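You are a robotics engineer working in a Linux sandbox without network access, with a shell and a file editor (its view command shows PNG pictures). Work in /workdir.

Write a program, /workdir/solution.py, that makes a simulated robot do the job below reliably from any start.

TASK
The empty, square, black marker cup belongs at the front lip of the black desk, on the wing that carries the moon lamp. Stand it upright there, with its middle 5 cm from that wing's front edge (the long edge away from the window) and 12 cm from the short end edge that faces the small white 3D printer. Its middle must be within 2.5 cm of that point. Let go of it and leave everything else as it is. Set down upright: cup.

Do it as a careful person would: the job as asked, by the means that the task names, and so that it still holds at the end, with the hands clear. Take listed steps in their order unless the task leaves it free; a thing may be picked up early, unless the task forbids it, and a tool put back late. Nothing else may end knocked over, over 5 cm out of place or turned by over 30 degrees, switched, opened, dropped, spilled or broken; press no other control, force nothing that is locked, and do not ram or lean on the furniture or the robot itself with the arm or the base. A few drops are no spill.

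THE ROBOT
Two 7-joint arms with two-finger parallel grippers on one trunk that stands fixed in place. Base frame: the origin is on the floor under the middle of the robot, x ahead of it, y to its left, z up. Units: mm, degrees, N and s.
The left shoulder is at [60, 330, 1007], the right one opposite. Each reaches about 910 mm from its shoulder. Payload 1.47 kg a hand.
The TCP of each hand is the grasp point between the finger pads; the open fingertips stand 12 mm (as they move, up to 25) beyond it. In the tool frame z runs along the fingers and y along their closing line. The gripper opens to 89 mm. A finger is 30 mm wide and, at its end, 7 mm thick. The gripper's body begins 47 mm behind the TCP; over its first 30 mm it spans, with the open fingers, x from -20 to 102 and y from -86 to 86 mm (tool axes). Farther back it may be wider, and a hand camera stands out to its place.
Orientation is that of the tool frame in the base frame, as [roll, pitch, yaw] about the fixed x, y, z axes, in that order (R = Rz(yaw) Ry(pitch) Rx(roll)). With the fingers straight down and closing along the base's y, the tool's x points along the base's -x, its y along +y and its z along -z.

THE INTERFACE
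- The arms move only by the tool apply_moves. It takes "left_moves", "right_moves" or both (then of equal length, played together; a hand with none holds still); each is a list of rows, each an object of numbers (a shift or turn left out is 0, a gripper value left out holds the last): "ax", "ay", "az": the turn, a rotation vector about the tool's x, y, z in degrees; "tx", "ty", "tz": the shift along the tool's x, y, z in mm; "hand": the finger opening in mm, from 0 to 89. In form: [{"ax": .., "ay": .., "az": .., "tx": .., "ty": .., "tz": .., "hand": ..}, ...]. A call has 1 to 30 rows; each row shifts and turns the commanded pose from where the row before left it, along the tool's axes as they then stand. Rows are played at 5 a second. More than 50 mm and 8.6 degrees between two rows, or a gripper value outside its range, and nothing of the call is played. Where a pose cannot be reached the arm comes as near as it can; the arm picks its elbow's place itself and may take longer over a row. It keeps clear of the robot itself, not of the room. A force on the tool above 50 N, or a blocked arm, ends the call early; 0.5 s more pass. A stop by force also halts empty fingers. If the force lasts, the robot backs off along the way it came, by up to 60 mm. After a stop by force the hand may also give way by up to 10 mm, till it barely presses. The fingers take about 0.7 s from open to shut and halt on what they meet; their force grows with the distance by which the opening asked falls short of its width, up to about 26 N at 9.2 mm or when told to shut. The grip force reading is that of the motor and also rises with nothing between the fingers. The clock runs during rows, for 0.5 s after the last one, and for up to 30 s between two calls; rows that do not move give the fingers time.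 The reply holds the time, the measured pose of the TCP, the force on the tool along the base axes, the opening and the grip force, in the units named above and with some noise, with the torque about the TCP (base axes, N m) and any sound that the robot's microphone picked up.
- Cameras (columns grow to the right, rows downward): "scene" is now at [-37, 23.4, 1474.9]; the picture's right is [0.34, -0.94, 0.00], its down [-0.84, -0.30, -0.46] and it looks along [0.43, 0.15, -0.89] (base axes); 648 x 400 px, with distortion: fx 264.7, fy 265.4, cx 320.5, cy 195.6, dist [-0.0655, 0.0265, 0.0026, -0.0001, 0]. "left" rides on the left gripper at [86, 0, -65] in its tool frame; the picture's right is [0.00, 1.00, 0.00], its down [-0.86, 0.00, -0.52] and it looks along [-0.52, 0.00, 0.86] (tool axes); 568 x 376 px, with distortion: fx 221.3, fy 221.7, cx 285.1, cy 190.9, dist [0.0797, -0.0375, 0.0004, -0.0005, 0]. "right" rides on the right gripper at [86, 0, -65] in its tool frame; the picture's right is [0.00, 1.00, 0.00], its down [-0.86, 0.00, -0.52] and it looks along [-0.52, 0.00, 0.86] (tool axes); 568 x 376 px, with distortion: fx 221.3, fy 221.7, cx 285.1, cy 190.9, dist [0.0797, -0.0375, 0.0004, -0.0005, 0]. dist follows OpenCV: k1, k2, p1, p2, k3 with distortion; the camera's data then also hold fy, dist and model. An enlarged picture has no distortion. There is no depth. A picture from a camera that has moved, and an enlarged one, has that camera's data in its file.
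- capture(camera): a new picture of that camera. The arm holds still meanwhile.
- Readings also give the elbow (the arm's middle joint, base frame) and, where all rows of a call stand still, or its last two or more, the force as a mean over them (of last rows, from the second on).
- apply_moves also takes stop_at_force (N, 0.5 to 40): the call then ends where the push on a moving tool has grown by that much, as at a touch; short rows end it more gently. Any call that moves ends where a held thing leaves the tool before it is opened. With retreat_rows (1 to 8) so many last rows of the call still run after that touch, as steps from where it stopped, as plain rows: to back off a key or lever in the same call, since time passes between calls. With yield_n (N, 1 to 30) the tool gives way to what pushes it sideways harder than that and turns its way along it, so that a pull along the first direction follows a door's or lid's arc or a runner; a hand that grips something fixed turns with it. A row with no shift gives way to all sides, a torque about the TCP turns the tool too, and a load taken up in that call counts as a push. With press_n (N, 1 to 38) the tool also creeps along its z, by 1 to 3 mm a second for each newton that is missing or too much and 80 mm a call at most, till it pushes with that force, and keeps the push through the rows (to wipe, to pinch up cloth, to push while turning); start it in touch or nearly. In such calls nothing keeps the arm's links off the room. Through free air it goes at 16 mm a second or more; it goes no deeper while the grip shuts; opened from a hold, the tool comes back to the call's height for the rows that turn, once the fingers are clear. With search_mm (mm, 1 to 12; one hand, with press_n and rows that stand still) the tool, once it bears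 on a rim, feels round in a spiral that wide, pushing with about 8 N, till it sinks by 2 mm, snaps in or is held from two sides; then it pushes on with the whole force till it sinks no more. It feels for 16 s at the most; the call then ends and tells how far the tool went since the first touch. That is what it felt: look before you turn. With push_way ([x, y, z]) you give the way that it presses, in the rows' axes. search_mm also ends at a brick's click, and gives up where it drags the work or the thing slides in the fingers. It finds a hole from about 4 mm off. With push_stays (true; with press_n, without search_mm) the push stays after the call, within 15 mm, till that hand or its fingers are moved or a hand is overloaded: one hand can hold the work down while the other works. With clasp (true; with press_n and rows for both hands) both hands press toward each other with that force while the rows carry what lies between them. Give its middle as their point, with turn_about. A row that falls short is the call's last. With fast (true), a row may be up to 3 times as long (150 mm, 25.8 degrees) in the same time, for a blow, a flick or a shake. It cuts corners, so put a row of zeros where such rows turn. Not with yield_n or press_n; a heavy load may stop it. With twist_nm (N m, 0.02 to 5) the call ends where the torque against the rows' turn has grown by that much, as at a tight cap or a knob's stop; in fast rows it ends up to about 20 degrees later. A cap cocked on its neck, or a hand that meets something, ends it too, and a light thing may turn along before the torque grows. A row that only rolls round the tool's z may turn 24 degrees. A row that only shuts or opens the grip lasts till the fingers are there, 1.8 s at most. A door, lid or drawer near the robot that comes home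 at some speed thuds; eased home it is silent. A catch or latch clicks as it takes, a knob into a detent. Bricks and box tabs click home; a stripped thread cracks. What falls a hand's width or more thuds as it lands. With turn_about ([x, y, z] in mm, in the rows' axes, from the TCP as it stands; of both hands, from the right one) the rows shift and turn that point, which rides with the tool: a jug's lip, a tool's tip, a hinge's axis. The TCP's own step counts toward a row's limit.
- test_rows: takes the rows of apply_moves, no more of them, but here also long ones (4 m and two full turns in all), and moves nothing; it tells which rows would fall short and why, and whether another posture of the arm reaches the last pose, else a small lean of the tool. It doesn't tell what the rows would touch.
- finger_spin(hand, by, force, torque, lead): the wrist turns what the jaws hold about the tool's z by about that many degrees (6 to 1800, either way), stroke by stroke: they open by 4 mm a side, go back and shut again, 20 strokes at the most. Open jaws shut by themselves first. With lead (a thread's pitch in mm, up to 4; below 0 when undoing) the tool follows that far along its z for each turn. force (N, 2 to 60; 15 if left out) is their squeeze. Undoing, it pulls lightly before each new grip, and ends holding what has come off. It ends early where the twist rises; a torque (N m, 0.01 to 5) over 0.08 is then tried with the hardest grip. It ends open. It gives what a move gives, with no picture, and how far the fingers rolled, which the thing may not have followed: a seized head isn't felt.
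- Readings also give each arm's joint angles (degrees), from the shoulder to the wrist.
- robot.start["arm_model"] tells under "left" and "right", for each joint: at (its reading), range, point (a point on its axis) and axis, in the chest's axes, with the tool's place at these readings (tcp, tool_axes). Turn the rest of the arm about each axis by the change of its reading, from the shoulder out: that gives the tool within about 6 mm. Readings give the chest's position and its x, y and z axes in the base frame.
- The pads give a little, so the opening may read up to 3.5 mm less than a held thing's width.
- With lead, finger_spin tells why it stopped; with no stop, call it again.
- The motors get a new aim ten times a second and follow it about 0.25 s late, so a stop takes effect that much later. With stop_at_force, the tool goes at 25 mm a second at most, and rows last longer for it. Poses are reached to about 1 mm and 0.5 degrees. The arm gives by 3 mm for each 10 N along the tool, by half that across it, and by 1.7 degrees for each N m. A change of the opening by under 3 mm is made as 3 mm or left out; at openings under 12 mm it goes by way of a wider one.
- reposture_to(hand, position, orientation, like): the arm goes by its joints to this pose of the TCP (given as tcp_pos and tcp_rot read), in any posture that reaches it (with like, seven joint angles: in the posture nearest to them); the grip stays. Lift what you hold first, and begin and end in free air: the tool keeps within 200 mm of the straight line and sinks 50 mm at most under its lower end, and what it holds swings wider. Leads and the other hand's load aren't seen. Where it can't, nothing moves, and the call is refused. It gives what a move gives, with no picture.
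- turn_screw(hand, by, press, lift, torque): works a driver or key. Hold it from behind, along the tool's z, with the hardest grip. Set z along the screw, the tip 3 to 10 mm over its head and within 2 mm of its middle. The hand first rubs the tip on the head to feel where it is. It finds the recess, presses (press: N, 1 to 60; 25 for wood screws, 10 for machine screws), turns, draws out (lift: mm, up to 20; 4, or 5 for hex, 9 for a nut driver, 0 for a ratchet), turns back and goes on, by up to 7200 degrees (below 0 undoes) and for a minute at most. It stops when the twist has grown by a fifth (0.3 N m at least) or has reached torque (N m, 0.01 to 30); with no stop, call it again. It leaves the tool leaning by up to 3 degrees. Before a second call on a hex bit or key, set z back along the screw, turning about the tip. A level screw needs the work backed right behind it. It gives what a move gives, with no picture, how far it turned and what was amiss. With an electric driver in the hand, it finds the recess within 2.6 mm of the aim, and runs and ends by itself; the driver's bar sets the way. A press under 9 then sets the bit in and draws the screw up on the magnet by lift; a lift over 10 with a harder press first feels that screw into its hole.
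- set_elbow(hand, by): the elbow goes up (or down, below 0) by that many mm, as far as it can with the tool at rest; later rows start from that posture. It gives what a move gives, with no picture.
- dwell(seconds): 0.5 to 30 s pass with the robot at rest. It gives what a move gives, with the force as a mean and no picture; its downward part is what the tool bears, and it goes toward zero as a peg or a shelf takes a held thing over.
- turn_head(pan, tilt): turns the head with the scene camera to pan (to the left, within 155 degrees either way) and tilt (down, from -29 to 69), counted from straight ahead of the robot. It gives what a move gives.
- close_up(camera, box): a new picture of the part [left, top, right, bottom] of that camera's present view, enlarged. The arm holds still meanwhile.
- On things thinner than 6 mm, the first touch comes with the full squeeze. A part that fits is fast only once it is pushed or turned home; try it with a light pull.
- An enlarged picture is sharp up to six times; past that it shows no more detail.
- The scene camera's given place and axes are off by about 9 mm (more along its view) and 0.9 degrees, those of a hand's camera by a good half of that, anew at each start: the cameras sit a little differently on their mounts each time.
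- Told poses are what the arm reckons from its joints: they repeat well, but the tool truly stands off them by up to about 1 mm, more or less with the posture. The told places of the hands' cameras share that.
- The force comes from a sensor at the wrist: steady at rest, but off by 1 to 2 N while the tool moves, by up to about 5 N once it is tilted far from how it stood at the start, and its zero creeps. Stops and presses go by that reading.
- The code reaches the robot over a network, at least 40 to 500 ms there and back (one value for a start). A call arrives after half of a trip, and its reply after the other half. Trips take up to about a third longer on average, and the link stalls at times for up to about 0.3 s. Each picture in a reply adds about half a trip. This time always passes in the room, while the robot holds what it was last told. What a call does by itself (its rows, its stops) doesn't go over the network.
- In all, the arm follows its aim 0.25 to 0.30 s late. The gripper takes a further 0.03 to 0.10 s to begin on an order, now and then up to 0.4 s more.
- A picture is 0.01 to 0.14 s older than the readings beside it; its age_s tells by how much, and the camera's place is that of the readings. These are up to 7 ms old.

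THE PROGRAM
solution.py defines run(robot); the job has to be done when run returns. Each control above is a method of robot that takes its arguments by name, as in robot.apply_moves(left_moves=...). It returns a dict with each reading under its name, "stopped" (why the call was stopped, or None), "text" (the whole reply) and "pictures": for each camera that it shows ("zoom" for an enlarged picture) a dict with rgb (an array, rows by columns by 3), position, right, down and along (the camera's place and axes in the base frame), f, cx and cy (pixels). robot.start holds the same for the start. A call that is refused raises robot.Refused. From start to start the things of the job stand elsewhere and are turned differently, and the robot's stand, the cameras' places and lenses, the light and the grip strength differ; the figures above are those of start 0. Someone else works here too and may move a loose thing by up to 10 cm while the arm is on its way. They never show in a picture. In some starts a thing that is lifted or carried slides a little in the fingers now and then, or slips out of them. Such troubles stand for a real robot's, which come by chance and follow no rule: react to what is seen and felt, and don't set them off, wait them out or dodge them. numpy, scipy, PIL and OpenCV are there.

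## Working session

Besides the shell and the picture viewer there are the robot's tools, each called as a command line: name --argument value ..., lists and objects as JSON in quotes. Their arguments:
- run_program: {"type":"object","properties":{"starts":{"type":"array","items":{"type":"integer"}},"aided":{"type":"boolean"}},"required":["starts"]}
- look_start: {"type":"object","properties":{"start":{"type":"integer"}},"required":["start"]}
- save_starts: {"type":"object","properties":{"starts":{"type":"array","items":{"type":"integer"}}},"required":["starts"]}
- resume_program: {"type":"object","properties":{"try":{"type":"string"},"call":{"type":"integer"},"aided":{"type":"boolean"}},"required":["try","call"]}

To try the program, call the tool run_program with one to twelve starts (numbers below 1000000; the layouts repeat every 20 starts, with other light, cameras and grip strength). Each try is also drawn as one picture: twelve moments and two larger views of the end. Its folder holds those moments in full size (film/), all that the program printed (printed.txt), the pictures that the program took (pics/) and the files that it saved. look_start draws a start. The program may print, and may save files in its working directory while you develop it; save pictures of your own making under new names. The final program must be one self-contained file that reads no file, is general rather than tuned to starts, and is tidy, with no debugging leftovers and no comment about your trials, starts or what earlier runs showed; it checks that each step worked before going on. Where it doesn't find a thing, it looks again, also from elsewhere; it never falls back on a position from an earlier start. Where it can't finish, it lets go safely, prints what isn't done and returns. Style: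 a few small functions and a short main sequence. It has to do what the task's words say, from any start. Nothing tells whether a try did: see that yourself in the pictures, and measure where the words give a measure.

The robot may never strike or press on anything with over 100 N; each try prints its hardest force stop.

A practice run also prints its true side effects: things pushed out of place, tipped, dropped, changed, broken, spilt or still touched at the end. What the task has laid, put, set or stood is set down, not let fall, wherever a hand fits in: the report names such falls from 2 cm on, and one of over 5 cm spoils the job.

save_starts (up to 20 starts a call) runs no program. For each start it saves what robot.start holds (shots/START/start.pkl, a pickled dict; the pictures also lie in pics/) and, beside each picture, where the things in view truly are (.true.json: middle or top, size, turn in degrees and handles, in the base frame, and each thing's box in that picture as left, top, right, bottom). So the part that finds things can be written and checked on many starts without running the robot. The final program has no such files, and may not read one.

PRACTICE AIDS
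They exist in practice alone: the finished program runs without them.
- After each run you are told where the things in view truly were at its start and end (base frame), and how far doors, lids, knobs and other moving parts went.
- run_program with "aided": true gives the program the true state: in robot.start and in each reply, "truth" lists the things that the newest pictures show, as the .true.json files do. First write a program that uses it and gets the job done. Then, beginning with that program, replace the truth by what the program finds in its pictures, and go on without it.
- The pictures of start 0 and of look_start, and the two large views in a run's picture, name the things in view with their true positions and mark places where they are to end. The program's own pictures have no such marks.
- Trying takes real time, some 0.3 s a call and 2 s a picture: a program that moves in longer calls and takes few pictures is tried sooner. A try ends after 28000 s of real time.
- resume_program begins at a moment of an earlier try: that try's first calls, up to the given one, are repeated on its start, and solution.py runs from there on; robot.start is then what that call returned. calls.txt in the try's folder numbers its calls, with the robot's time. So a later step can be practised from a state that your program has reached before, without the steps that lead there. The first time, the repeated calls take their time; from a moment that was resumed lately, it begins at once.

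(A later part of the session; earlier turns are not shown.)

run_program --starts '[120,121,122,123,124,125,126,127,128,129]'

```text
start 120: the program ran to its end; ended at 57 s after 31 calls; force stops 0; side effects: none; picture: runs/014_start120/film.png
truly, at the start (base frame, mm): pen cup middle [534.0, 73.0, 802.0], turned -96.0 degrees; desk right wing top [650.0, 80.0, 750.0], turned 0.0 degrees; moon lamp middle [745.0, -35.0, 893.0], turned -60.0 degrees; moon lamp power button middle [698.0, -62.0, 806.0], slid to -0.0 (shut 0.0, open 2.0)
truly, at the end (base frame, mm): pen cup middle [541.0, -34.0, 802.0], turned -90.0 degrees; desk right wing top [650.0, 80.0, 750.0], turned 0.0 degrees; moon lamp middle [745.0, -35.0, 893.0], turned -60.0 degrees
truly, parts that move: moon lamp power button slides from 0 (shut) to 2 (open) mm: -0 at the start, -0 to -0 on the way, -0 at the end; small printer bed slides from -10 (shut) to 120 (open) mm: -0 at the start, -0 to -0 on the way, -0 at the end; small printer print head slides from -135 (shut) to 5 (open) mm: 0 at the start, 0 to 0 on the way, 0 at the end
Done: the cup stands upright, 9 mm from its place.

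start 121: the program ran to its end; ended at 51 s after 31 calls; force stops 0; side effects: none; picture: runs/014_start121/film.png
truly, at the start (base frame, mm): pen cup middle [585.0, 155.0, 802.0], turned -74.0 degrees; desk right wing top [650.0, 130.0, 750.0], turned 0.0 degrees; moon lamp power button middle [851.0, -12.0, 806.0], slid to -0.0 (shut 0.0, open 2.0)
truly, at the end (base frame, mm): pen cup middle [539.0, 18.0, 802.0], turned -90.0 degrees; desk right wing top [650.0, 130.0, 750.0], turned 0.0 degrees
truly, parts that move: moon lamp power button slides from 0 (shut) to 2 (open) mm: -0 at the start, -0 to -0 on the way, -0 at the end; upright monitor power button slides from 0 (shut) to 2 (open) mm: -0 at the start, -0 to -0 on the way, -0 at the end; small printer bed slides from -10 (shut) to 120 (open) mm: -0 at the start, -0 to -0 on the way, -0 at the end; small printer print head slides from -135 (shut) to 5 (open) mm: 0 at the start, 0 to 0 on the way, 0 at the end
Done: the cup stands upright, 3 mm from its place.

start 122: the program ran to its end; ended at 62 s after 34 calls; force stops 0; side effects: none; picture: runs/014_start122/film.png
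truly, at the start (base frame, mm): pen cup middle [655.0, -51.0, 802.0], turned -23.0 degrees; desk right wing top [700.0, 30.0, 750.0], turned 0.0 degrees; moon lamp power button middle [825.0, -112.0, 806.0], slid to -0.0 (shut 0.0, open 2.0); small printer print head middle [810.0, -455.0, 778.0], slid to 0.0 (shut -135.0, open 5.0); moon lamp middle [872.0, -85.0, 893.0], turned -60.0 degrees
truly, at the end (base frame, mm): pen cup middle [592.0, -78.0, 802.0], turned 0.0 degrees; desk right wing top [700.0, 30.0, 750.0], turned 0.0 degrees
truly, parts that move: moon lamp power button slides from 0 (shut) to 2 (open) mm: -0 at the start, -0 to -0 on the way, -0 at the end; small printer print head slides from -135 (shut) to 5 (open) mm: 0 at the start, 0 to 0 on the way, 0 at the end; small printer bed slides from -10 (shut) to 120 (open) mm: -0 at the start, -0 to -0 on the way, -0 at the end
Done: the cup stands upright, 2 mm from its place.

start 123: the program ran to its end; ended at 69 s after 39 calls; force stops 0; side effects: none; picture: runs/014_start123/film.png
truly, at the start (base frame, mm): pen cup middle [536.0, 108.0, 802.0], turned -67.0 degrees; desk right wing top [650.0, 130.0, 750.0], turned 0.0 degrees
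truly, at the end (base frame, mm): pen cup middle [542.0, 20.0, 802.0], turned -90.0 degrees; desk right wing top [650.0, 130.0, 750.0], turned 0.0 degrees
truly, parts that move: moon lamp power button slides from 0 (shut) to 2 (open) mm: -0 at the start, -0 to -0 on the way, -0 at the end; small printer bed slides from -10 (shut) to 120 (open) mm: -0 at the start, -0 to -0 on the way, -0 at the end; small printer print head slides from -135 (shut) to 5 (open) mm: 0 at the start, 0 to 0 on the way, 0 at the end
Done: the cup stands upright, 2 mm from its place.

start 124: the program ran to its end; ended at 54 s after 31 calls; force stops 0; side effects: none; picture: runs/014_start124/film.png
truly, at the start (base frame, mm): pen cup middle [639.0, 0.0, 802.0], turned 7.0 degrees; desk right wing top [650.0, 80.0, 750.0], turned 0.0 degrees; small printer print head middle [760.0, -405.0, 778.0], slid to 0.0 (shut -135.0, open 5.0); small printer arm middle [781.0, -410.0, 777.0], slid to -0.3 (shut -112.0, open 80.0); moon lamp middle [846.0, -35.0, 893.0], turned -60.0 degrees; round sign middle [700.0, -335.0, 626.0], turned -90.0 degrees; small printer bed middle [704.0, -335.0, 619.0], slid to -0.0 (shut -10.0, open 120.0); small printer start button middle [660.0, -448.0, 604.0], slid to -0.0 (shut 0.0, open 2.0)
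truly, at the end (base frame, mm): pen cup middle [542.0, -27.0, 802.0], turned 0.0 degrees; desk right wing top [650.0, 80.0, 750.0], turned 0.0 degrees
truly, parts that move: small printer print head slides from -135 (shut) to 5 (open) mm: 0 at the start, 0 to 0 on the way, 0 at the end; small printer arm slides from -112 (shut) to 80 (open) mm: -0.3 at the start, -0.3 to -0.3 on the way, -0.3 at the end; small printer bed slides from -10 (shut) to 120 (open) mm: -0 at the start, -0 to -0 on the way, -0 at the end; small printer start button slides from 0 (shut) to 2 (open) mm: -0 at the start, -0 to -0 on the way, -0 at the end; moon lamp power button slides from 0 (shut) to 2 (open) mm: -0 at the start, -0 to -0 on the way, -0 at the end
Done: the cup stands upright, 2 mm from its place.

start 125: the program ran to its end; ended at 55 s after 31 calls; force stops 0; side effects: none; picture: runs/014_start125/film.png
truly, at the start (base frame, mm): pen cup middle [634.0, 76.0, 802.0], turned 89.0 degrees
truly, at the end (base frame, mm): pen cup middle [592.0, -26.0, 802.0], turned 90.0 degrees; desk right wing top [700.0, 80.0, 750.0], turned 0.0 degrees
truly, parts that move: moon lamp power button slides from 0 (shut) to 2 (open) mm: -0 at the start, -0 to -0 on the way, -0 at the end; small printer bed slides from -10 (shut) to 120 (open) mm: -0 at the start, -0 to -0 on the way, -0 at the end; small printer print head slides from -135 (shut) to 5 (open) mm: 0 at the start, 0 to 0 on the way, 0 at the end
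Done: the cup stands upright, 3 mm from its place.

start 126: the program ran to its end; ended at 72 s after 39 calls; force stops 0; side effects: none; picture: runs/014_start126/film.png
truly, at the start (base frame, mm): pen cup middle [582.0, 89.0, 802.0], turned 87.0 degrees; desk right wing top [650.0, 80.0, 750.0], turned 0.0 degrees; moon lamp power button middle [760.0, -62.0, 806.0], slid to -0.0 (shut 0.0, open 2.0); moon lamp middle [807.0, -35.0, 893.0], turned -60.0 degrees
truly, at the end (base frame, mm): pen cup middle [541.0, -30.0, 802.0], turned 90.0 degrees; desk right wing top [650.0, 80.0, 750.0], turned 0.0 degrees; moon lamp middle [807.0, -35.0, 893.0], turned -60.0 degrees
truly, parts that move: moon lamp power button slides from 0 (shut) to 2 (open) mm: -0 at the start, -0 to -0 on the way, -0 at the end; small printer bed slides from -10 (shut) to 120 (open) mm: -0 at the start, -0 to -0 on the way, -0 at the end; small printer print head slides from -135 (shut) to 5 (open) mm: 0 at the start, 0 to 0 on the way, 0 at the end
Done: the cup stands upright, 1 mm from its place.

start 127: the program ran to its end; ended at 156 s after 75 calls; force stops 0; side effects: none; picture: runs/014_start127/film.png
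truly, at the start (base frame, mm): pen cup middle [690.0, 122.0, 802.0], turned 8.0 degrees; desk right wing top [650.0, -20.0, 750.0], turned 0.0 degrees; mouse mat middle [682.0, 420.0, 751.0], turned -48.0 degrees
truly, at the end (base frame, mm): pen cup middle [540.0, -131.0, 802.0], turned 0.0 degrees; desk right wing top [650.0, -20.0, 750.0], turned 0.0 degrees
truly, parts that move: moon lamp power button slides from 0 (shut) to 2 (open) mm: -0 at the start, -0 to -0 on the way, -0 at the end; upright monitor power button slides from 0 (shut) to 2 (open) mm: -0 at the start, -0 to -0 on the way, -0 at the end; small printer bed slides from -10 (shut) to 120 (open) mm: -0 at the start, -0 to -0 on the way, -0 at the end; small printer print head slides from -135 (shut) to 5 (open) mm: 0 at the start, 0 to 0 on the way, 0 at the end
Done: the cup stands upright, 1 mm from its place.

start 128: the program ran to its end; ended at 55 s after 33 calls; force stops 0; side effects: none; picture: runs/014_start128/film.png
truly, at the start (base frame, mm): pen cup middle [803.0, 49.0, 802.0], turned 96.0 degrees; desk right wing top [850.0, 80.0, 750.0], turned 0.0 degrees
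truly, at the end (base frame, mm): pen cup middle [741.0, -33.0, 802.0], turned 91.0 degrees; desk right wing top [850.0, 80.0, 750.0], turned 0.0 degrees
truly, parts that move: moon lamp power button slides from 0 (shut) to 2 (open) mm: -0 at the start, -0 to -0 on the way, -0 at the end; small printer bed slides from -10 (shut) to 120 (open) mm: -0 at the start, -0 to -0 on the way, -0 at the end; small printer print head slides from -135 (shut) to 5 (open) mm: 0 at the start, 0 to 0 on the way, 0 at the end
Done: the cup stands upright, 3 mm from its place.

start 129: the program ran to its end; ended at 61 s after 31 calls; force stops 0; side effects: none; picture: runs/014_start129/film.png
truly, at the start (base frame, mm): pen cup middle [525.0, 94.0, 802.0], turned 98.0 degrees; desk right wing top [650.0, 80.0, 750.0], turned 0.0 degrees; mouse mat middle [682.0, 520.0, 751.0], turned -48.0 degrees; moon lamp middle [817.0, -35.0, 893.0], turned -60.0 degrees; moon lamp power button middle [770.0, -62.0, 806.0], slid to -0.0 (shut 0.0, open 2.0); computer mouse middle [720.0, 560.0, 771.0], turned -40.0 degrees
truly, at the end (base frame, mm): pen cup middle [540.0, -32.0, 802.0], turned 90.0 degrees; desk right wing top [650.0, 80.0, 750.0], turned 0.0 degrees; moon lamp middle [817.0, -35.0, 893.0], turned -60.0 degrees
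truly, parts that move: moon lamp power button slides from 0 (shut) to 2 (open) mm: -0 at the start, -0 to -0 on the way, -0 at the end; small printer bed slides from -10 (shut) to 120 (open) mm: -0 at the start, -0 to -0 on the way, -0 at the end; small printer print head slides from -135 (shut) to 5 (open) mm: 0 at the start, 0 to 0 on the way, 0 at the end
Done: the cup stands upright, 0 mm from its place.
```

View /workdir/runs/014_start127/film.png

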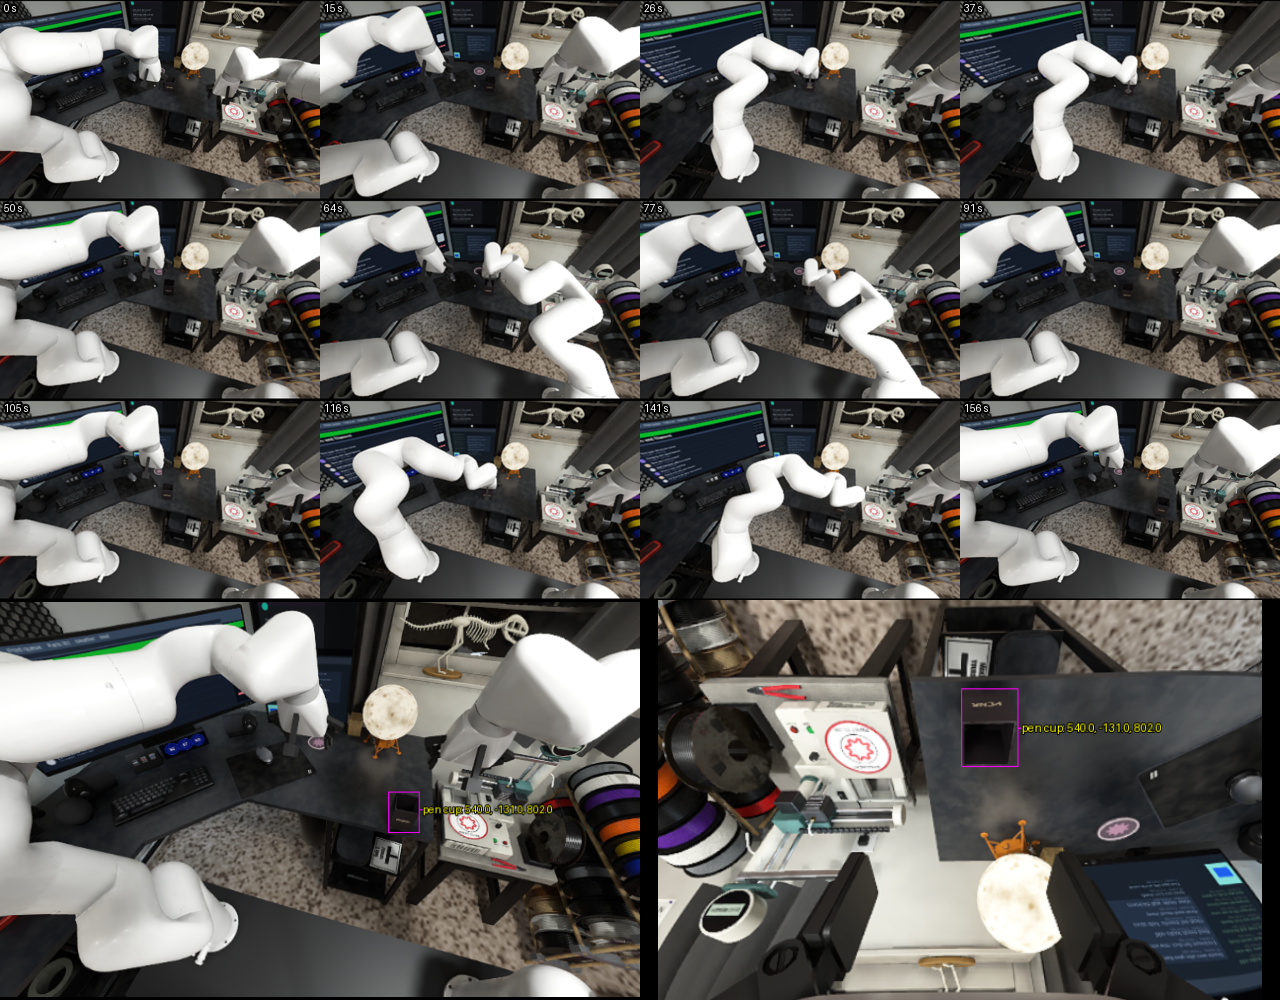

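```bash
cd /workdir && cut -c1-220 runs/014_start127/calls.txt; ls runs/014_start127 runs/014_start127/pics | head -80
```

```text
1 1.5 s apply_moves
2 3.4 s apply_moves
3 5.0 s apply_moves
4 6.4 s apply_moves
5 7.6 s dwell
6 7.9 s capture
7 9.6 s dwell
8 9.9 s capture
9 15.0 s apply_moves
10 16.8 s apply_moves
11 17.2 s test_rows
12 20.6 s apply_moves
13 21.9 s dwell
14 22.1 s capture
15 24.9 s apply_moves
16 26.2 s dwell
17 26.4 s capture
18 31.6 s apply_moves
19 33.2 s apply_moves
20 34.7 s apply_moves
21 37.5 s apply_moves
22 38.7 s apply_moves
23 40.3 s apply_moves
24 42.3 s apply_moves
25 44.6 s apply_moves
26 46.6 s apply_moves
27 47.9 s dwell
28 48.1 s capture
29 50.5 s dwell
30 50.7 s capture
31 57.4 s apply_moves
32 60.0 s apply_moves
33 60.3 s test_rows
34 64.1 s apply_moves
35 65.4 s dwell
36 65.6 s capture
37 69.0 s apply_moves
38 70.2 s dwell
39 70.5 s capture
40 76.7 s apply_moves
41 79.0 s apply_moves
42 80.5 s apply_moves
43 83.5 s apply_moves
44 84.7 s apply_moves
45 86.3 s apply_moves
46 88.3 s apply_moves
47 91.3 s apply_moves
48 93.8 s apply_moves
49 95.0 s dwell
50 95.3 s capture
51 97.9 s dwell
52 98.2 s capture
53 104.9 s apply_moves
54 107.7 s apply_moves
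55 108.0 s test_rows
56 110.6 s apply_moves
57 111.9 s dwell
58 112.1 s capture
59 116.5 s apply_moves
60 117.7 s dwell
61 117.9 s capture
62 124.8 s apply_moves
63 126.4 s apply_moves
64 127.9 s apply_moves
65 130.4 s apply_moves
66 141.4 s apply_moves
67 142.9 s apply_moves
68 144.5 s apply_moves
69 146.7 s apply_moves
70 149.6 s apply_moves
71 151.4 s apply_moves
72 152.6 s dwell
73 152.9 s capture
74 155.4 s dwell
75 155.6 s capture
runs/014_start127:
calls.txt
film
film.png
pics
printed.txt
solution.py

runs/014_start127/pics:
000_left.json
000_left.png
000_right.json
000_right.png
000_scene.json
000_scene.png
007_left.json
007_left.png
009_right.json
009_right.png
017_left.json
017_left.png
021_left.json
021_left.png
035_left.json
035_left.png
038_right.json
038_right.png
046_right.json
046_right.png
050_right.json
050_right.png
064_left.json
064_left.png
067_right.json
067_right.png
075_left.json
075_left.png
079_left.json
079_left.png
094_left.json
094_left.png
096_right.json
096_right.png
```

```bash
cd /workdir && cat tail.py show.sh && cat main.py tail.py > solution.py
```

```text
# ======== development logging ========
import pickle as _pk
_LOG=[]; _TXT=[]; np.set_printoptions(suppress=True)
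class _Spy:
    def __init__(s,r): s._r=r; s.start=r.start; s.Refused=r.Refused; s.truth=None; s.t=0
    def __getattr__(s,n):
        f=getattr(s._r,n)
        def g(**k):
            o=f(**k)
            if o.get('truth'): s.truth=o['truth']
            s.t=o.get('time',s.t)
            if n=='apply_moves':
                h='left' if 'left_moves' in k else 'right'
                _TXT.append(f"{s.t:6.1f} move {h} n={len(k[h+'_moves'])} pos={o[h+'_tcp_pos']} rot={o[h+'_tcp_rot']} gap={o[h+'_finger_gap']} gf={o[h+'_finger_force']} F={o[h+'_wrist_force']} stop={o['stopped']} elbow={o[h+'_elbow']} "+' '.join(l for l in o['text'].split('\n') if 'sound' in l.lower() or 'heard' in l.lower() or 'thud' in l.lower()))
            if n=='apply_moves' and True:
                x=[l for l in o['text'].split('\n') if l and not l.startswith(('time','left_','right_','chest','head','stopped in row'))]
                x=[l for l in x if "joints allow" not in l]
                if x: _TXT.append('       TEXT '+' | '.join(x)[:500])
            if n=='dwell': _TXT.append(f"{s.t:6.1f} dwell FL={o['left_wrist_force']} FR={o['right_wrist_force']}")
            if n=='test_rows': _TXT.append('       test '+o['text'][:150].replace('\n',' '))
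            return o
        return g
def _ser(v): return dict(v,tool=(v['tool'].at,v['tool'].turn.as_quat()))
_look=Rig.look
def _l(self,hand):
    v=_look(self,hand); v['truth']=self.robot.truth; v['hand']=hand; v['t']=self.robot.t
    v['told']=self.views[hand][-1]['position']; _LOG.append(_ser(v)); v['idx']=len(_LOG)-1
    return v
Rig.look=_l
_bf=best_fit
def best_fit(score,views,*a,**k):
    r=_bf(score,views,*a,**k); _TXT.append(f"       fit {score.__name__} {[v.get('idx') for v in views if 'idx' in v]} {np.round(r[0],1)} {r[1]:.2f}"); return r
_cg=choose_grasp
def choose_grasp(*a):
    r=_cg(*a); _TXT.append(f"       grasp {r}"); return r
_fc=find_cup
def find_cup(views,wing):
    r=_fc(views,wing); t=views[-1].get('truth')
    _TXT.append(f"       cup {None if r is None else np.round(r,1)} truth {[(x.get('centre'),x.get('yaw'),x.get('tilt')) for x in (t or []) if 'cup' in str(x.get('name'))]}"); return r
_run=run
def run(robot):
    _pk.dump(dict(robot.start),open('start.pkl','wb'))
    try: _run(_Spy(robot))
    finally:
        _pk.dump(_LOG,open('views.pkl','wb')); open('log.txt','w').write('\n'.join(_TXT)+'\n')
#!/bin/bash
for r in "$@"; do echo == $r; grep -v "fit \|dwell" runs/$r/log.txt | sed 's/ elbow=[^]]*]//; s/rot=[^]]*]//; s/stop=None//; s/the force on the tool changed.*got/FORCE/; s/np.float64//' | grep -v ", 11[01][0-9]\.[0-9]\]\|, 109[0-9]\.[0-9]\]" | cut -c1-${W:-150}; done
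```

run_program --starts '[127]' --aided true

```text
start 127: the program ran to its end; ended at 82 s after 39 calls; force stops 0; side effects: none; picture: runs/015_start127/film.png
truly, at the start (base frame, mm): pen cup middle [690.0, 122.0, 802.0], turned 8.0 degrees; desk right wing top [650.0, -20.0, 750.0], turned 0.0 degrees; mouse mat middle [682.0, 420.0, 751.0], turned -48.0 degrees
truly, at the end (base frame, mm): pen cup middle [540.0, -132.0, 802.0], turned 1.0 degrees; desk right wing top [650.0, -20.0, 750.0], turned 0.0 degrees
truly, parts that move: moon lamp power button slides from 0 (shut) to 2 (open) mm: -0 at the start, -0 to -0 on the way, -0 at the end; upright monitor power button slides from 0 (shut) to 2 (open) mm: -0 at the start, -0 to -0 on the way, -0 at the end; small printer bed slides from -10 (shut) to 120 (open) mm: -0 at the start, -0 to -0 on the way, -0 at the end; small printer print head slides from -135 (shut) to 5 (open) mm: 0 at the start, 0 to 0 on the way, 0 at the end
Done: the cup stands upright, 3 mm from its place.
```

```bash
cd /workdir && W=220 ./show.sh 015_start127; python - <<'E'
from PIL import Image
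import glob
d='runs/014_start127/pics/'
n=['017_left','021_left','038_right','046_right','050_right','067_right','075_left','079_left','096_right']
W,H=426,282
s=Image.new('RGB',(W*3,H*3))
for i,x in enumerate(n):
    s.paste(Image.open(d+x+'.png').resize((W,H)),(i%3*W,i//3*H))
s.save('tmp_sheet.png')
E
```

```text
== 015_start127
   3.4 move right n=6 pos=[477.0, -179.7, 1084.6]  gap=88.8 gf=0.1 F=[-0.1, 0.4, -0.1]  
       cup [687.7 119.9 750.    7.9] truth [([690.0, 122.0, 802.0], 8.0, 0)]
       test every row is in reach
       grasp Grasp(hand='left', yaw=(7.925004268750001), tilt=20, setback=6)
  22.1 move left n=11 pos=[641.5, 112.4, 939.5]  gap=88.8 gf=0.1 F=[-0.3, 0.7, -0.5]  
       cup [690.1 121.8 750.    7. ] truth [([690.0, 122.0, 802.0], 8.0, 0)]
  27.3 move left n=2 pos=[663.1, 119.1, 887.2]  gap=88.8 gf=0.1 F=[0.2, 0.1, -0.1]  
       cup [738.7  86.1 750.    9.1] truth [([736.0, 86.0, 802.0], 7.0, 0)]
  32.1 move left n=2 pos=[643.4, 116.5, 941.7]  gap=88.8 gf=0.0 F=[-0.1, 0.4, -0.4]  
       test every row is in reach
       grasp Grasp(hand='left', yaw=(9.093787619062496), tilt=20, setback=6)
  33.7 move left n=2 pos=[693.7, 79.3, 940.7]  gap=88.8 gf=0.1 F=[0.1, 0.3, -0.6]  
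       cup [736.6  86.  750.    7.1] truth [([736.0, 86.0, 802.0], 7.0, 0)]
  38.6 move left n=2 pos=[711.3, 83.1, 886.6]  gap=88.8 gf=0.1 F=[0.1, 0.6, -0.2]  
       cup [736.8  86.6 750.    7.1] truth [([736.0, 86.0, 802.0], 7.0, 0)]
  45.6 move left n=6 pos=[730.6, 85.0, 831.0]  gap=88.8 gf=0.0 F=[0.0, 0.1, -0.6]  
  47.4 move left n=3 pos=[730.4, 85.0, 831.2]  gap=75.2 gf=28.3 F=[0.5, 0.4, -0.3]  
  49.0 move left n=2 pos=[730.8, 85.5, 848.9]  gap=75.2 gf=27.4 F=[0.4, 0.4, -2.6]  
  56.9 move left n=15 pos=[558.0, 85.5, 849.1]  gap=75.2 gf=27.7 F=[-0.1, 0.5, -2.3]  
  66.6 move left n=19 pos=[534.3, -131.6, 847.5]  gap=74.8 gf=27.7 F=[0.1, 0.5, -2.6]  
  68.5 move left n=10 pos=[534.9, -131.6, 836.0]  gap=74.8 gf=27.8 F=[0.0, 0.3, -1.6] stop=stopped in row 6 (left hand): FORCE 
  70.2 move left n=3 pos=[534.9, -131.7, 836.0]  gap=88.8 gf=0.0 F=[0.2, 0.3, -0.6]  
  72.9 move left n=6 pos=[495.4, -132.5, 945.0]  gap=88.8 gf=0.0 F=[0.6, 0.4, -0.5]  
       cup [ 540.1 -133.4  750.     0.9] truth [([540.0, -132.0, 802.0], 1.0, 0)]
```

View /workdir/tmp_sheet.png

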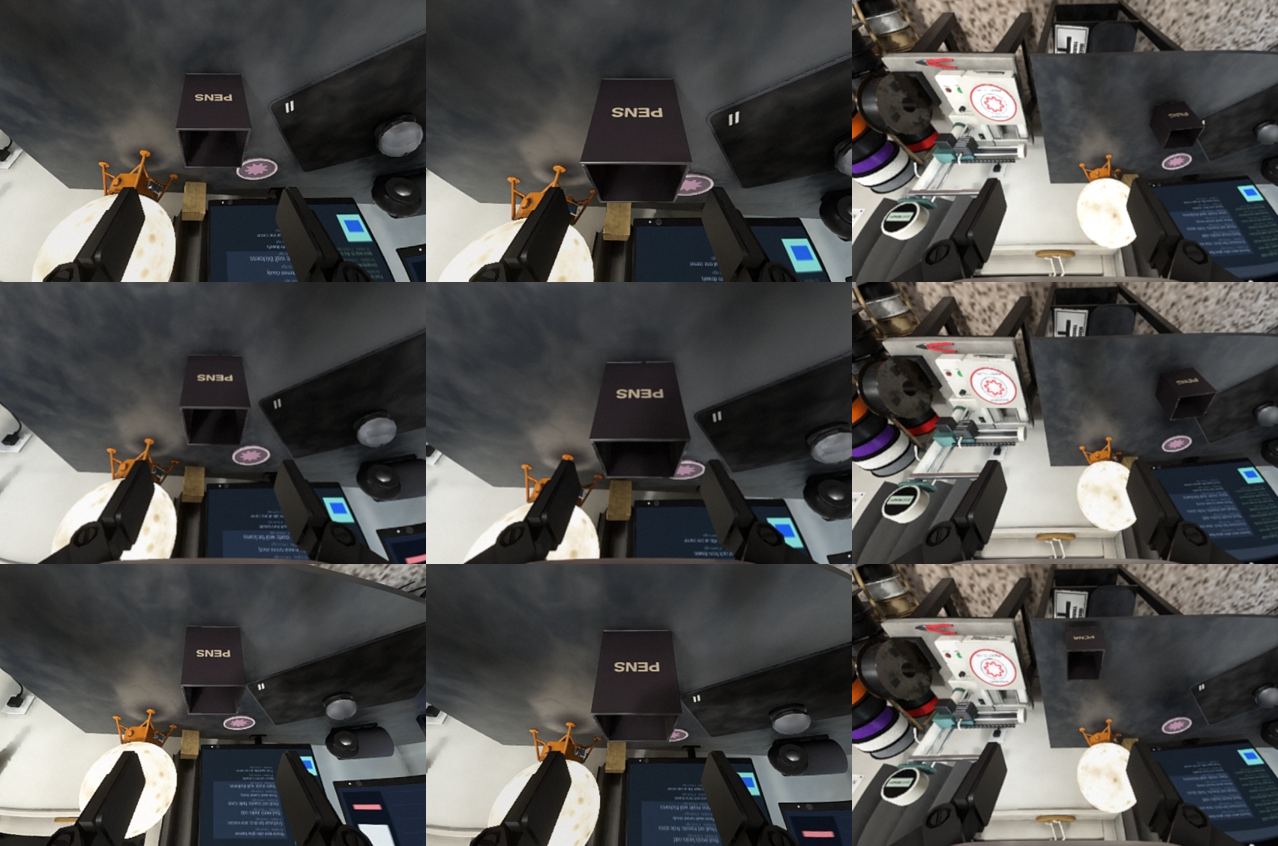

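```bash
cd /workdir && cat > solution.py <<'E'
def run(robot):
    s=robot.start
    print(s.get('stopped'))
    print('\n'.join(l for l in s['text'].split('\n') if not l.startswith(('chest','head')) and 'joint' not in l and 'elbow' not in l)[:1200])
    print([t for t in s.get('truth') or [] if 'cup' in str(t.get('name'))])
E
```

```text
(no output)
```

resume_program --try "014_start127" --call 21 --aided true

```text
start 127: the program ran to its end; ended at 38 s after 0 calls; force stops 0; side effects: pen cup is still touched; picture: runs/016_start127/film.png
truly, at the start (base frame, mm): pen cup middle [690.0, 122.0, 802.0], turned 8.0 degrees; desk right wing top [650.0, -20.0, 750.0], turned 0.0 degrees; mouse mat middle [682.0, 420.0, 751.0], turned -48.0 degrees
truly, at the end (base frame, mm): pen cup middle [652.0, 123.0, 803.0], turned 8.0 degrees; desk right wing top [650.0, -20.0, 750.0], turned 0.0 degrees; coaster middle [885.0, 260.0, 754.0], turned 0.0 degrees; mouse mat middle [682.0, 420.0, 751.0], turned -48.0 degrees; moon lamp middle [935.0, -26.0, 893.0], turned -60.0 degrees; computer mouse middle [720.0, 460.0, 771.0], turned -40.0 degrees; wooden block middle [1020.0, 114.0, 792.0], turned 0.0 degrees; zip case middle [600.0, 5.0, 431.0], turned 0.0 degrees
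truly, parts that move: moon lamp power button slides from 0 (shut) to 2 (open) mm: -0 at the start, -0 to -0 on the way, -0 at the end
stopped in row 5 (left hand): the force on the tool changed by as much as was asked; the commanded pose now lies on the row's line, as far along as the tool got
time: 37.5
left_tcp_pos: [642.1, 121.7, 849.6]
left_tcp_rot: [-179.7, 19.9, -171.7]
left_wrist_force: [0.2, 0.3, -0.3]
left_torque: [-0.1, -0.07, -0.03]
left_finger_gap: 74.8
left_finger_force: 28.0
right_tcp_pos: [369.9, -319.8, 1110.0]
right_tcp_rot: [-179.9, 9.8, -179.9]
right_wrist_force: [0.1, 0.1, 0.0]
right_torque: [-0.02, 0.02, 0.0]
right_finger_gap: 88.8
right_finger_force: 0.1
stopped in row 5 (left hand): the force on the tool changed by as much as was asked; the commanded pose now lies on the row's line, as far along as the tool got
[{'name': 'pen cup', 'centre': [652.0, 123.0, 803.0], 'size': [75.0, 75.0, 105.0], 'yaw': 8.0, 'tilt': 0, 'foot_top_z': [750.0, 855.0]}]
```

resume_program --try "014_start127" --call 43 --aided true

```text
start 127: the program ran to its end; ended at 89 s after 0 calls; force stops 0; side effects: pen cup is still touched; picture: runs/017_start127/film.png
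truly, at the start (base frame, mm): pen cup middle [690.0, 122.0, 802.0], turned 8.0 degrees; desk right wing top [650.0, -20.0, 750.0], turned 0.0 degrees; mouse mat middle [682.0, 420.0, 751.0], turned -48.0 degrees
truly, at the end (base frame, mm): pen cup middle [504.0, 119.0, 803.0], turned 8.0 degrees; desk right wing top [650.0, -20.0, 750.0], turned 0.0 degrees; mouse mat middle [682.0, 420.0, 751.0], turned -48.0 degrees; coaster middle [885.0, 260.0, 754.0], turned 0.0 degrees; moon lamp power button middle [888.0, -53.0, 806.0], slid to -0.0 (shut 0.0, open 2.0); computer mouse middle [720.0, 460.0, 771.0], turned -40.0 degrees; moon lamp middle [935.0, -26.0, 893.0], turned -60.0 degrees; zip case middle [600.0, 5.0, 431.0], turned 0.0 degrees
truly, parts that move: moon lamp power button slides from 0 (shut) to 2 (open) mm: -0 at the start, -0 to -0 on the way, -0 at the end
None
time: 89.3
left_tcp_pos: [284.2, 318.6, 1091.7]
left_tcp_rot: [-180.0, 10.4, -179.9]
left_wrist_force: [0.3, 0.4, -0.2]
left_torque: [-0.05, 0.03, -0.01]
left_finger_gap: 88.8
left_finger_force: 0.0
right_tcp_pos: [559.3, 121.2, 849.3]
right_tcp_rot: [179.8, 19.8, -171.2]
right_wrist_force: [0.7, 0.2, 0.3]
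right_torque: [-0.01, 0.08, 0.01]
right_finger_gap: 0.0
right_finger_force: 23.1
[{'name': 'pen cup', 'centre': [504.0, 119.0, 803.0], 'size': [75.0, 75.0, 105.0], 'yaw': 8.0, 'tilt': 2, 'foot_top_z': [749.0, 857.0]}]
```

```bash
cd /workdir && cp main.py solution.py; cat runs/017_start127/calls.txt | cut -c1-100 | sed -n 15,50p; ls runs/017_start127 runs/017_start127/pics
```

```text
15 24.9 s apply_moves
16 26.2 s dwell
17 26.4 s capture
18 31.6 s apply_moves
19 33.2 s apply_moves
20 34.7 s apply_moves
21 40.5 s apply_moves
22 42.8 s apply_moves
23 44.4 s apply_moves
24 46.4 s apply_moves
25 48.6 s apply_moves
26 50.4 s apply_moves
27 51.6 s dwell
28 51.9 s capture
29 54.2 s dwell
30 54.5 s capture
31 61.2 s apply_moves
32 63.8 s apply_moves
33 64.1 s test_rows
34 68.7 s apply_moves
35 70.0 s dwell
36 70.2 s capture
37 73.8 s apply_moves
38 75.0 s dwell
39 75.2 s capture
40 80.8 s apply_moves
41 82.8 s apply_moves
42 85.1 s apply_moves
43 89.3 s apply_moves
runs/017_start127:
calls.txt
film
film.png
printed.txt
solution.pyls: cannot access 'runs/017_start127/pics': No such file or directory
```

View /workdir/runs/017_start127/film.png

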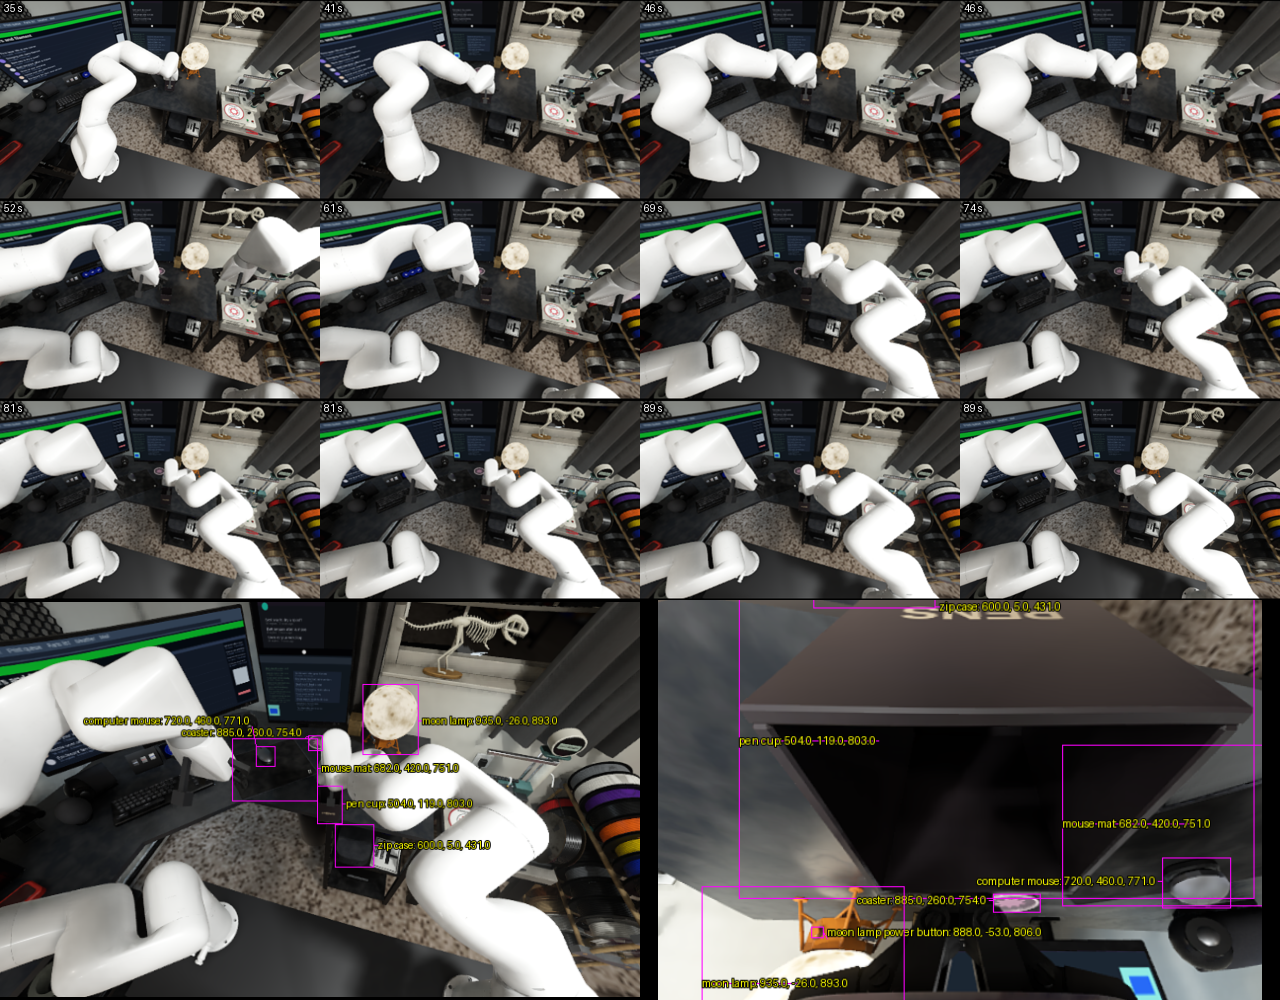

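```bash
cd /workdir && md5sum solution.py main.py
```

```text
7dd55d54401c0f9f0e1600176cc4c41a  solution.py
7dd55d54401c0f9f0e1600176cc4c41a  main.py
```

run_program --starts '[130,131,132,133,134,135,136,137,138,139]'

```text
start 130: the program ran to its end; ended at 64 s after 39 calls; force stops 0; side effects: none; picture: runs/018_start130/film.png
truly, at the start (base frame, mm): pen cup middle [559.0, 115.0, 802.0], turned 106.0 degrees; desk right wing top [650.0, 80.0, 750.0], turned 0.0 degrees; moon lamp middle [821.0, -35.0, 893.0], turned -60.0 degrees
truly, at the end (base frame, mm): pen cup middle [544.0, -27.0, 802.0], turned 90.0 degrees; desk right wing top [650.0, 80.0, 750.0], turned 0.0 degrees; moon lamp middle [821.0, -35.0, 893.0], turned -60.0 degrees
truly, parts that move: moon lamp power button slides from 0 (shut) to 2 (open) mm: -0 at the start, -0 to -0 on the way, -0 at the end; upright monitor power button slides from 0 (shut) to 2 (open) mm: -0 at the start, -0 to -0 on the way, -0 at the end; small printer bed slides from -10 (shut) to 120 (open) mm: -0 at the start, -0 to -0 on the way, -0 at the end; small printer print head slides from -135 (shut) to 5 (open) mm: 0 at the start, 0 to 0 on the way, 0 at the end
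Done: the cup stands upright, 5 mm from its place.

start 131: the program ran to its end; ended at 103 s after 62 calls; force stops 0; side effects: none; picture: runs/018_start131/film.png
truly, at the start (base frame, mm): pen cup middle [568.0, 152.0, 802.0], turned 90.0 degrees; desk right wing top [700.0, 130.0, 750.0], turned 0.0 degrees
truly, at the end (base frame, mm): pen cup middle [585.0, 18.0, 802.0], turned 90.0 degrees; desk right wing top [700.0, 130.0, 750.0], turned 0.0 degrees
truly, parts that move: moon lamp power button slides from 0 (shut) to 2 (open) mm: -0 at the start, -0 to -0 on the way, -0 at the end; small printer bed slides from -10 (shut) to 120 (open) mm: -0 at the start, -0 to -0 on the way, -0 at the end; small printer print head slides from -135 (shut) to 5 (open) mm: 0 at the start, 0 to 0 on the way, 0 at the end
Done: the cup stands upright, 4 mm from its place.

start 132: the program ran to its end; ended at 76 s after 42 calls; force stops 0; side effects: none; picture: runs/018_start132/film.png
truly, at the start (base frame, mm): pen cup middle [607.0, 201.0, 802.0], turned -95.0 degrees; desk right wing top [650.0, 80.0, 750.0], turned 0.0 degrees; small printer print head middle [760.0, -405.0, 778.0], slid to 0.0 (shut -135.0, open 5.0); small printer arm middle [781.0, -410.0, 777.0], slid to -0.3 (shut -112.0, open 80.0); round sign middle [700.0, -335.0, 626.0], turned -90.0 degrees; small printer bed middle [704.0, -335.0, 619.0], slid to -0.0 (shut -10.0, open 120.0); moon lamp middle [935.0, 47.0, 893.0], turned -60.0 degrees
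truly, at the end (base frame, mm): pen cup middle [541.0, -26.0, 802.0], turned -90.0 degrees; desk right wing top [650.0, 80.0, 750.0], turned 0.0 degrees
truly, parts that move: small printer print head slides from -135 (shut) to 5 (open) mm: 0 at the start, 0 to 0 on the way, 0 at the end; small printer arm slides from -112 (shut) to 80 (open) mm: -0.3 at the start, -0.3 to -0.3 on the way, -0.3 at the end; small printer bed slides from -10 (shut) to 120 (open) mm: -0 at the start, -0 to -0 on the way, -0 at the end; moon lamp power button slides from 0 (shut) to 2 (open) mm: -0 at the start, -0 to -0 on the way, -0 at the end; upright monitor power button slides from 0 (shut) to 2 (open) mm: -0 at the start, -0 to -0 on the way, -0 at the end
Done: the cup stands upright, 2 mm from its place.

start 133: the program ran to its end; ended at 73 s after 39 calls; force stops 0; side effects: none; picture: runs/018_start133/film.png
truly, at the start (base frame, mm): pen cup middle [623.0, 177.0, 802.0], turned -16.0 degrees; desk right wing top [650.0, 130.0, 750.0], turned 0.0 degrees; moon lamp power button middle [796.0, -12.0, 806.0], slid to -0.0 (shut 0.0, open 2.0); moon lamp middle [843.0, 15.0, 893.0], turned -60.0 degrees
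truly, at the end (base frame, mm): pen cup middle [540.0, 18.0, 802.0], turned 0.0 degrees; desk right wing top [650.0, 130.0, 750.0], turned 0.0 degrees
truly, parts that move: moon lamp power button slides from 0 (shut) to 2 (open) mm: -0 at the start, -0 to -0 on the way, -0 at the end; upright monitor power button slides from 0 (shut) to 2 (open) mm: -0 at the start, -0 to -0 on the way, -0 at the end; small printer bed slides from -10 (shut) to 120 (open) mm: -0 at the start, -0 to -0 on the way, -0 at the end; small printer print head slides from -135 (shut) to 5 (open) mm: 0 at the start, 0 to 0 on the way, 0 at the end
Done: the cup stands upright, 2 mm from its place.

start 134: the program ran to its end; ended at 54 s after 31 calls; force stops 0; side effects: none; picture: runs/018_start134/film.png
truly, at the start (base frame, mm): pen cup middle [576.0, 62.0, 802.0], turned -106.0 degrees; desk right wing top [650.0, 80.0, 750.0], turned 0.0 degrees; small printer print head middle [760.0, -405.0, 778.0], slid to 0.0 (shut -135.0, open 5.0); small printer arm middle [781.0, -410.0, 777.0], slid to -0.3 (shut -112.0, open 80.0); moon lamp middle [814.0, -35.0, 893.0], turned -60.0 degrees; round sign middle [700.0, -335.0, 626.0], turned -90.0 degrees; small printer bed middle [704.0, -335.0, 619.0], slid to -0.0 (shut -10.0, open 120.0); small printer start button middle [660.0, -448.0, 604.0], slid to -0.0 (shut 0.0, open 2.0); small printer middle [769.0, -423.0, 791.0], turned -90.0 degrees; small printer stop button middle [660.0, -490.0, 604.0], slid to -0.0 (shut 0.0, open 2.0); small printer model dial middle [735.0, -473.0, 610.0], turned to 0.0 degrees (shut 0.0, open 60.0)
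truly, at the end (base frame, mm): pen cup middle [541.0, -29.0, 802.0], turned -90.0 degrees; desk right wing top [650.0, 80.0, 750.0], turned 0.0 degrees; moon lamp middle [814.0, -35.0, 893.0], turned -60.0 degrees
truly, parts that move: small printer print head slides from -135 (shut) to 5 (open) mm: 0 at the start, 0 to 0 on the way, 0 at the end; small printer arm slides from -112 (shut) to 80 (open) mm: -0.3 at the start, -0.3 to -0.3 on the way, -0.3 at the end; small printer bed slides from -10 (shut) to 120 (open) mm: -0 at the start, -0 to -0 on the way, -0 at the end; small printer start button slides from 0 (shut) to 2 (open) mm: -0 at the start, -0 to -0 on the way, -0 at the end; small printer stop button slides from 0 (shut) to 2 (open) mm: -0 at the start, -0 to -0 on the way, -0 at the end; small printer model dial turns from 0 (shut) to 60 (open) degrees: 0 at the start, 0 to 0 on the way, 0 at the end; moon lamp power button slides from 0 (shut) to 2 (open) mm: -0 at the start, -0 to -0 on the way, -0 at the end
Done: the cup stands upright, 2 mm from its place.

start 135: the program ran to its end; ended at 105 s after 53 calls; force stops 0; side effects: none; picture: runs/018_start135/film.png
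truly, at the start (base frame, mm): pen cup middle [618.0, 169.0, 802.0], turned 176.0 degrees; desk right wing top [650.0, 130.0, 750.0], turned 0.0 degrees; moon lamp power button middle [816.0, -12.0, 806.0], slid to -0.0 (shut 0.0, open 2.0); moon lamp middle [863.0, 15.0, 893.0], turned -60.0 degrees; small printer print head middle [760.0, -355.0, 778.0], slid to 0.0 (shut -135.0, open 5.0); small printer arm middle [781.0, -360.0, 777.0], slid to -0.3 (shut -112.0, open 80.0); round sign middle [700.0, -285.0, 626.0], turned -90.0 degrees; mouse mat middle [682.0, 570.0, 751.0], turned -48.0 degrees
truly, at the end (base frame, mm): pen cup middle [544.0, 17.0, 802.0], turned -180.0 degrees; desk right wing top [650.0, 130.0, 750.0], turned 0.0 degrees
truly, parts that move: moon lamp power button slides from 0 (shut) to 2 (open) mm: -0 at the start, -0 to -0 on the way, -0 at the end; small printer print head slides from -135 (shut) to 5 (open) mm: 0 at the start, 0 to 0 on the way, 0 at the end; small printer arm slides from -112 (shut) to 80 (open) mm: -0.3 at the start, -0.3 to -0.3 on the way, -0.3 at the end; small printer bed slides from -10 (shut) to 120 (open) mm: -0 at the start, -0 to -0 on the way, -0 at the end
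Done: the cup stands upright, 3 mm from its place.

start 136: the program ran to its end; ended at 53 s after 31 calls; force stops 0; side effects: none; picture: runs/018_start136/film.png
truly, at the start (base frame, mm): pen cup middle [590.0, 110.0, 802.0], turned 0.0 degrees; desk right wing top [650.0, 80.0, 750.0], turned 0.0 degrees; moon lamp power button middle [749.0, -62.0, 806.0], slid to -0.0 (shut 0.0, open 2.0); moon lamp middle [796.0, -35.0, 893.0], turned -60.0 degrees
truly, at the end (base frame, mm): pen cup middle [543.0, -29.0, 802.0], turned 0.0 degrees; desk right wing top [650.0, 80.0, 750.0], turned 0.0 degrees; moon lamp middle [796.0, -35.0, 893.0], turned -60.0 degrees
truly, parts that move: moon lamp power button slides from 0 (shut) to 2 (open) mm: -0 at the start, -0 to -0 on the way, -0 at the end; small printer bed slides from -10 (shut) to 120 (open) mm: -0 at the start, -0 to -0 on the way, -0 at the end; small printer print head slides from -135 (shut) to 5 (open) mm: 0 at the start, 0 to 0 on the way, 0 at the end
Done: the cup stands upright, 3 mm from its place.

start 137: the program ran to its end; ended at 52 s after 31 calls; force stops 0; side effects: none; picture: runs/018_start137/film.png
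truly, at the start (base frame, mm): pen cup middle [653.0, 63.0, 802.0], turned 171.0 degrees; desk right wing top [650.0, 130.0, 750.0], turned 0.0 degrees; small printer print head middle [760.0, -355.0, 778.0], slid to 0.0 (shut -135.0, open 5.0); small printer arm middle [781.0, -360.0, 777.0], slid to -0.3 (shut -112.0, open 80.0); round sign middle [700.0, -285.0, 626.0], turned -90.0 degrees; moon lamp middle [880.0, 15.0, 893.0], turned -60.0 degrees; small printer bed middle [704.0, -285.0, 619.0], slid to -0.0 (shut -10.0, open 120.0); small printer start button middle [660.0, -398.0, 604.0], slid to -0.0 (shut 0.0, open 2.0); small printer middle [769.0, -373.0, 791.0], turned -90.0 degrees; small printer stop button middle [660.0, -440.0, 604.0], slid to -0.0 (shut 0.0, open 2.0)
truly, at the end (base frame, mm): pen cup middle [537.0, 18.0, 802.0], turned 180.0 degrees; desk right wing top [650.0, 130.0, 750.0], turned 0.0 degrees
truly, parts that move: small printer print head slides from -135 (shut) to 5 (open) mm: 0 at the start, 0 to 0 on the way, 0 at the end; small printer arm slides from -112 (shut) to 80 (open) mm: -0.3 at the start, -0.3 to -0.3 on the way, -0.3 at the end; small printer bed slides from -10 (shut) to 120 (open) mm: -0 at the start, -0 to -0 on the way, -0 at the end; small printer start button slides from 0 (shut) to 2 (open) mm: -0 at the start, -0 to -0 on the way, -0 at the end; small printer stop button slides from 0 (shut) to 2 (open) mm: -0 at the start, -0 to -0 on the way, -0 at the end; moon lamp power button slides from 0 (shut) to 2 (open) mm: -0 at the start, -0 to -0 on the way, -0 at the end; upright monitor power button slides from 0 (shut) to 2 (open) mm: -0 at the start, -0 to -0 on the way, -0 at the end
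Done: the cup stands upright, 5 mm from its place.

start 138: the program ran to its end; ended at 58 s after 31 calls; force stops 0; side effects: none; picture: runs/018_start138/film.png
truly, at the start (base frame, mm): pen cup middle [646.0, 92.0, 802.0], turned -97.0 degrees
truly, at the end (base frame, mm): pen cup middle [589.0, -36.0, 802.0], turned -90.0 degrees; desk right wing top [700.0, 80.0, 750.0], turned 0.0 degrees
truly, parts that move: moon lamp power button slides from 0 (shut) to 2 (open) mm: -0 at the start, -0 to -0 on the way, -0 at the end; small printer bed slides from -10 (shut) to 120 (open) mm: -0 at the start, -0 to -0 on the way, -0 at the end; small printer print head slides from -135 (shut) to 5 (open) mm: 0 at the start, 0 to 0 on the way, 0 at the end
Done: the cup stands upright, 7 mm from its place.

start 139: the program ran to its end; ended at 54 s after 31 calls; force stops 0; side effects: none; picture: runs/018_start139/film.png
truly, at the start (base frame, mm): pen cup middle [617.0, 60.0, 802.0], turned 0.0 degrees; desk right wing top [700.0, 30.0, 750.0], turned 0.0 degrees; moon lamp middle [822.0, -85.0, 893.0], turned -60.0 degrees; mouse mat middle [732.0, 470.0, 751.0], turned -48.0 degrees; wooden block middle [907.0, 55.0, 792.0], turned 0.0 degrees; moon lamp power button middle [775.0, -112.0, 806.0], slid to -0.0 (shut 0.0, open 2.0); computer mouse middle [770.0, 510.0, 771.0], turned -40.0 degrees; coaster middle [935.0, 310.0, 754.0], turned 0.0 degrees
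truly, at the end (base frame, mm): pen cup middle [595.0, -82.0, 802.0], turned 1.0 degrees; desk right wing top [700.0, 30.0, 750.0], turned 0.0 degrees; moon lamp middle [822.0, -85.0, 893.0], turned -60.0 degrees
truly, parts that move: moon lamp power button slides from 0 (shut) to 2 (open) mm: -0 at the start, -0 to -0 on the way, -0 at the end; small printer bed slides from -10 (shut) to 120 (open) mm: -0 at the start, -0 to -0 on the way, -0 at the end; small printer print head slides from -135 (shut) to 5 (open) mm: 0 at the start, 0 to 0 on the way, 0 at the end
Done: the cup stands upright, 5 mm from its place.
```

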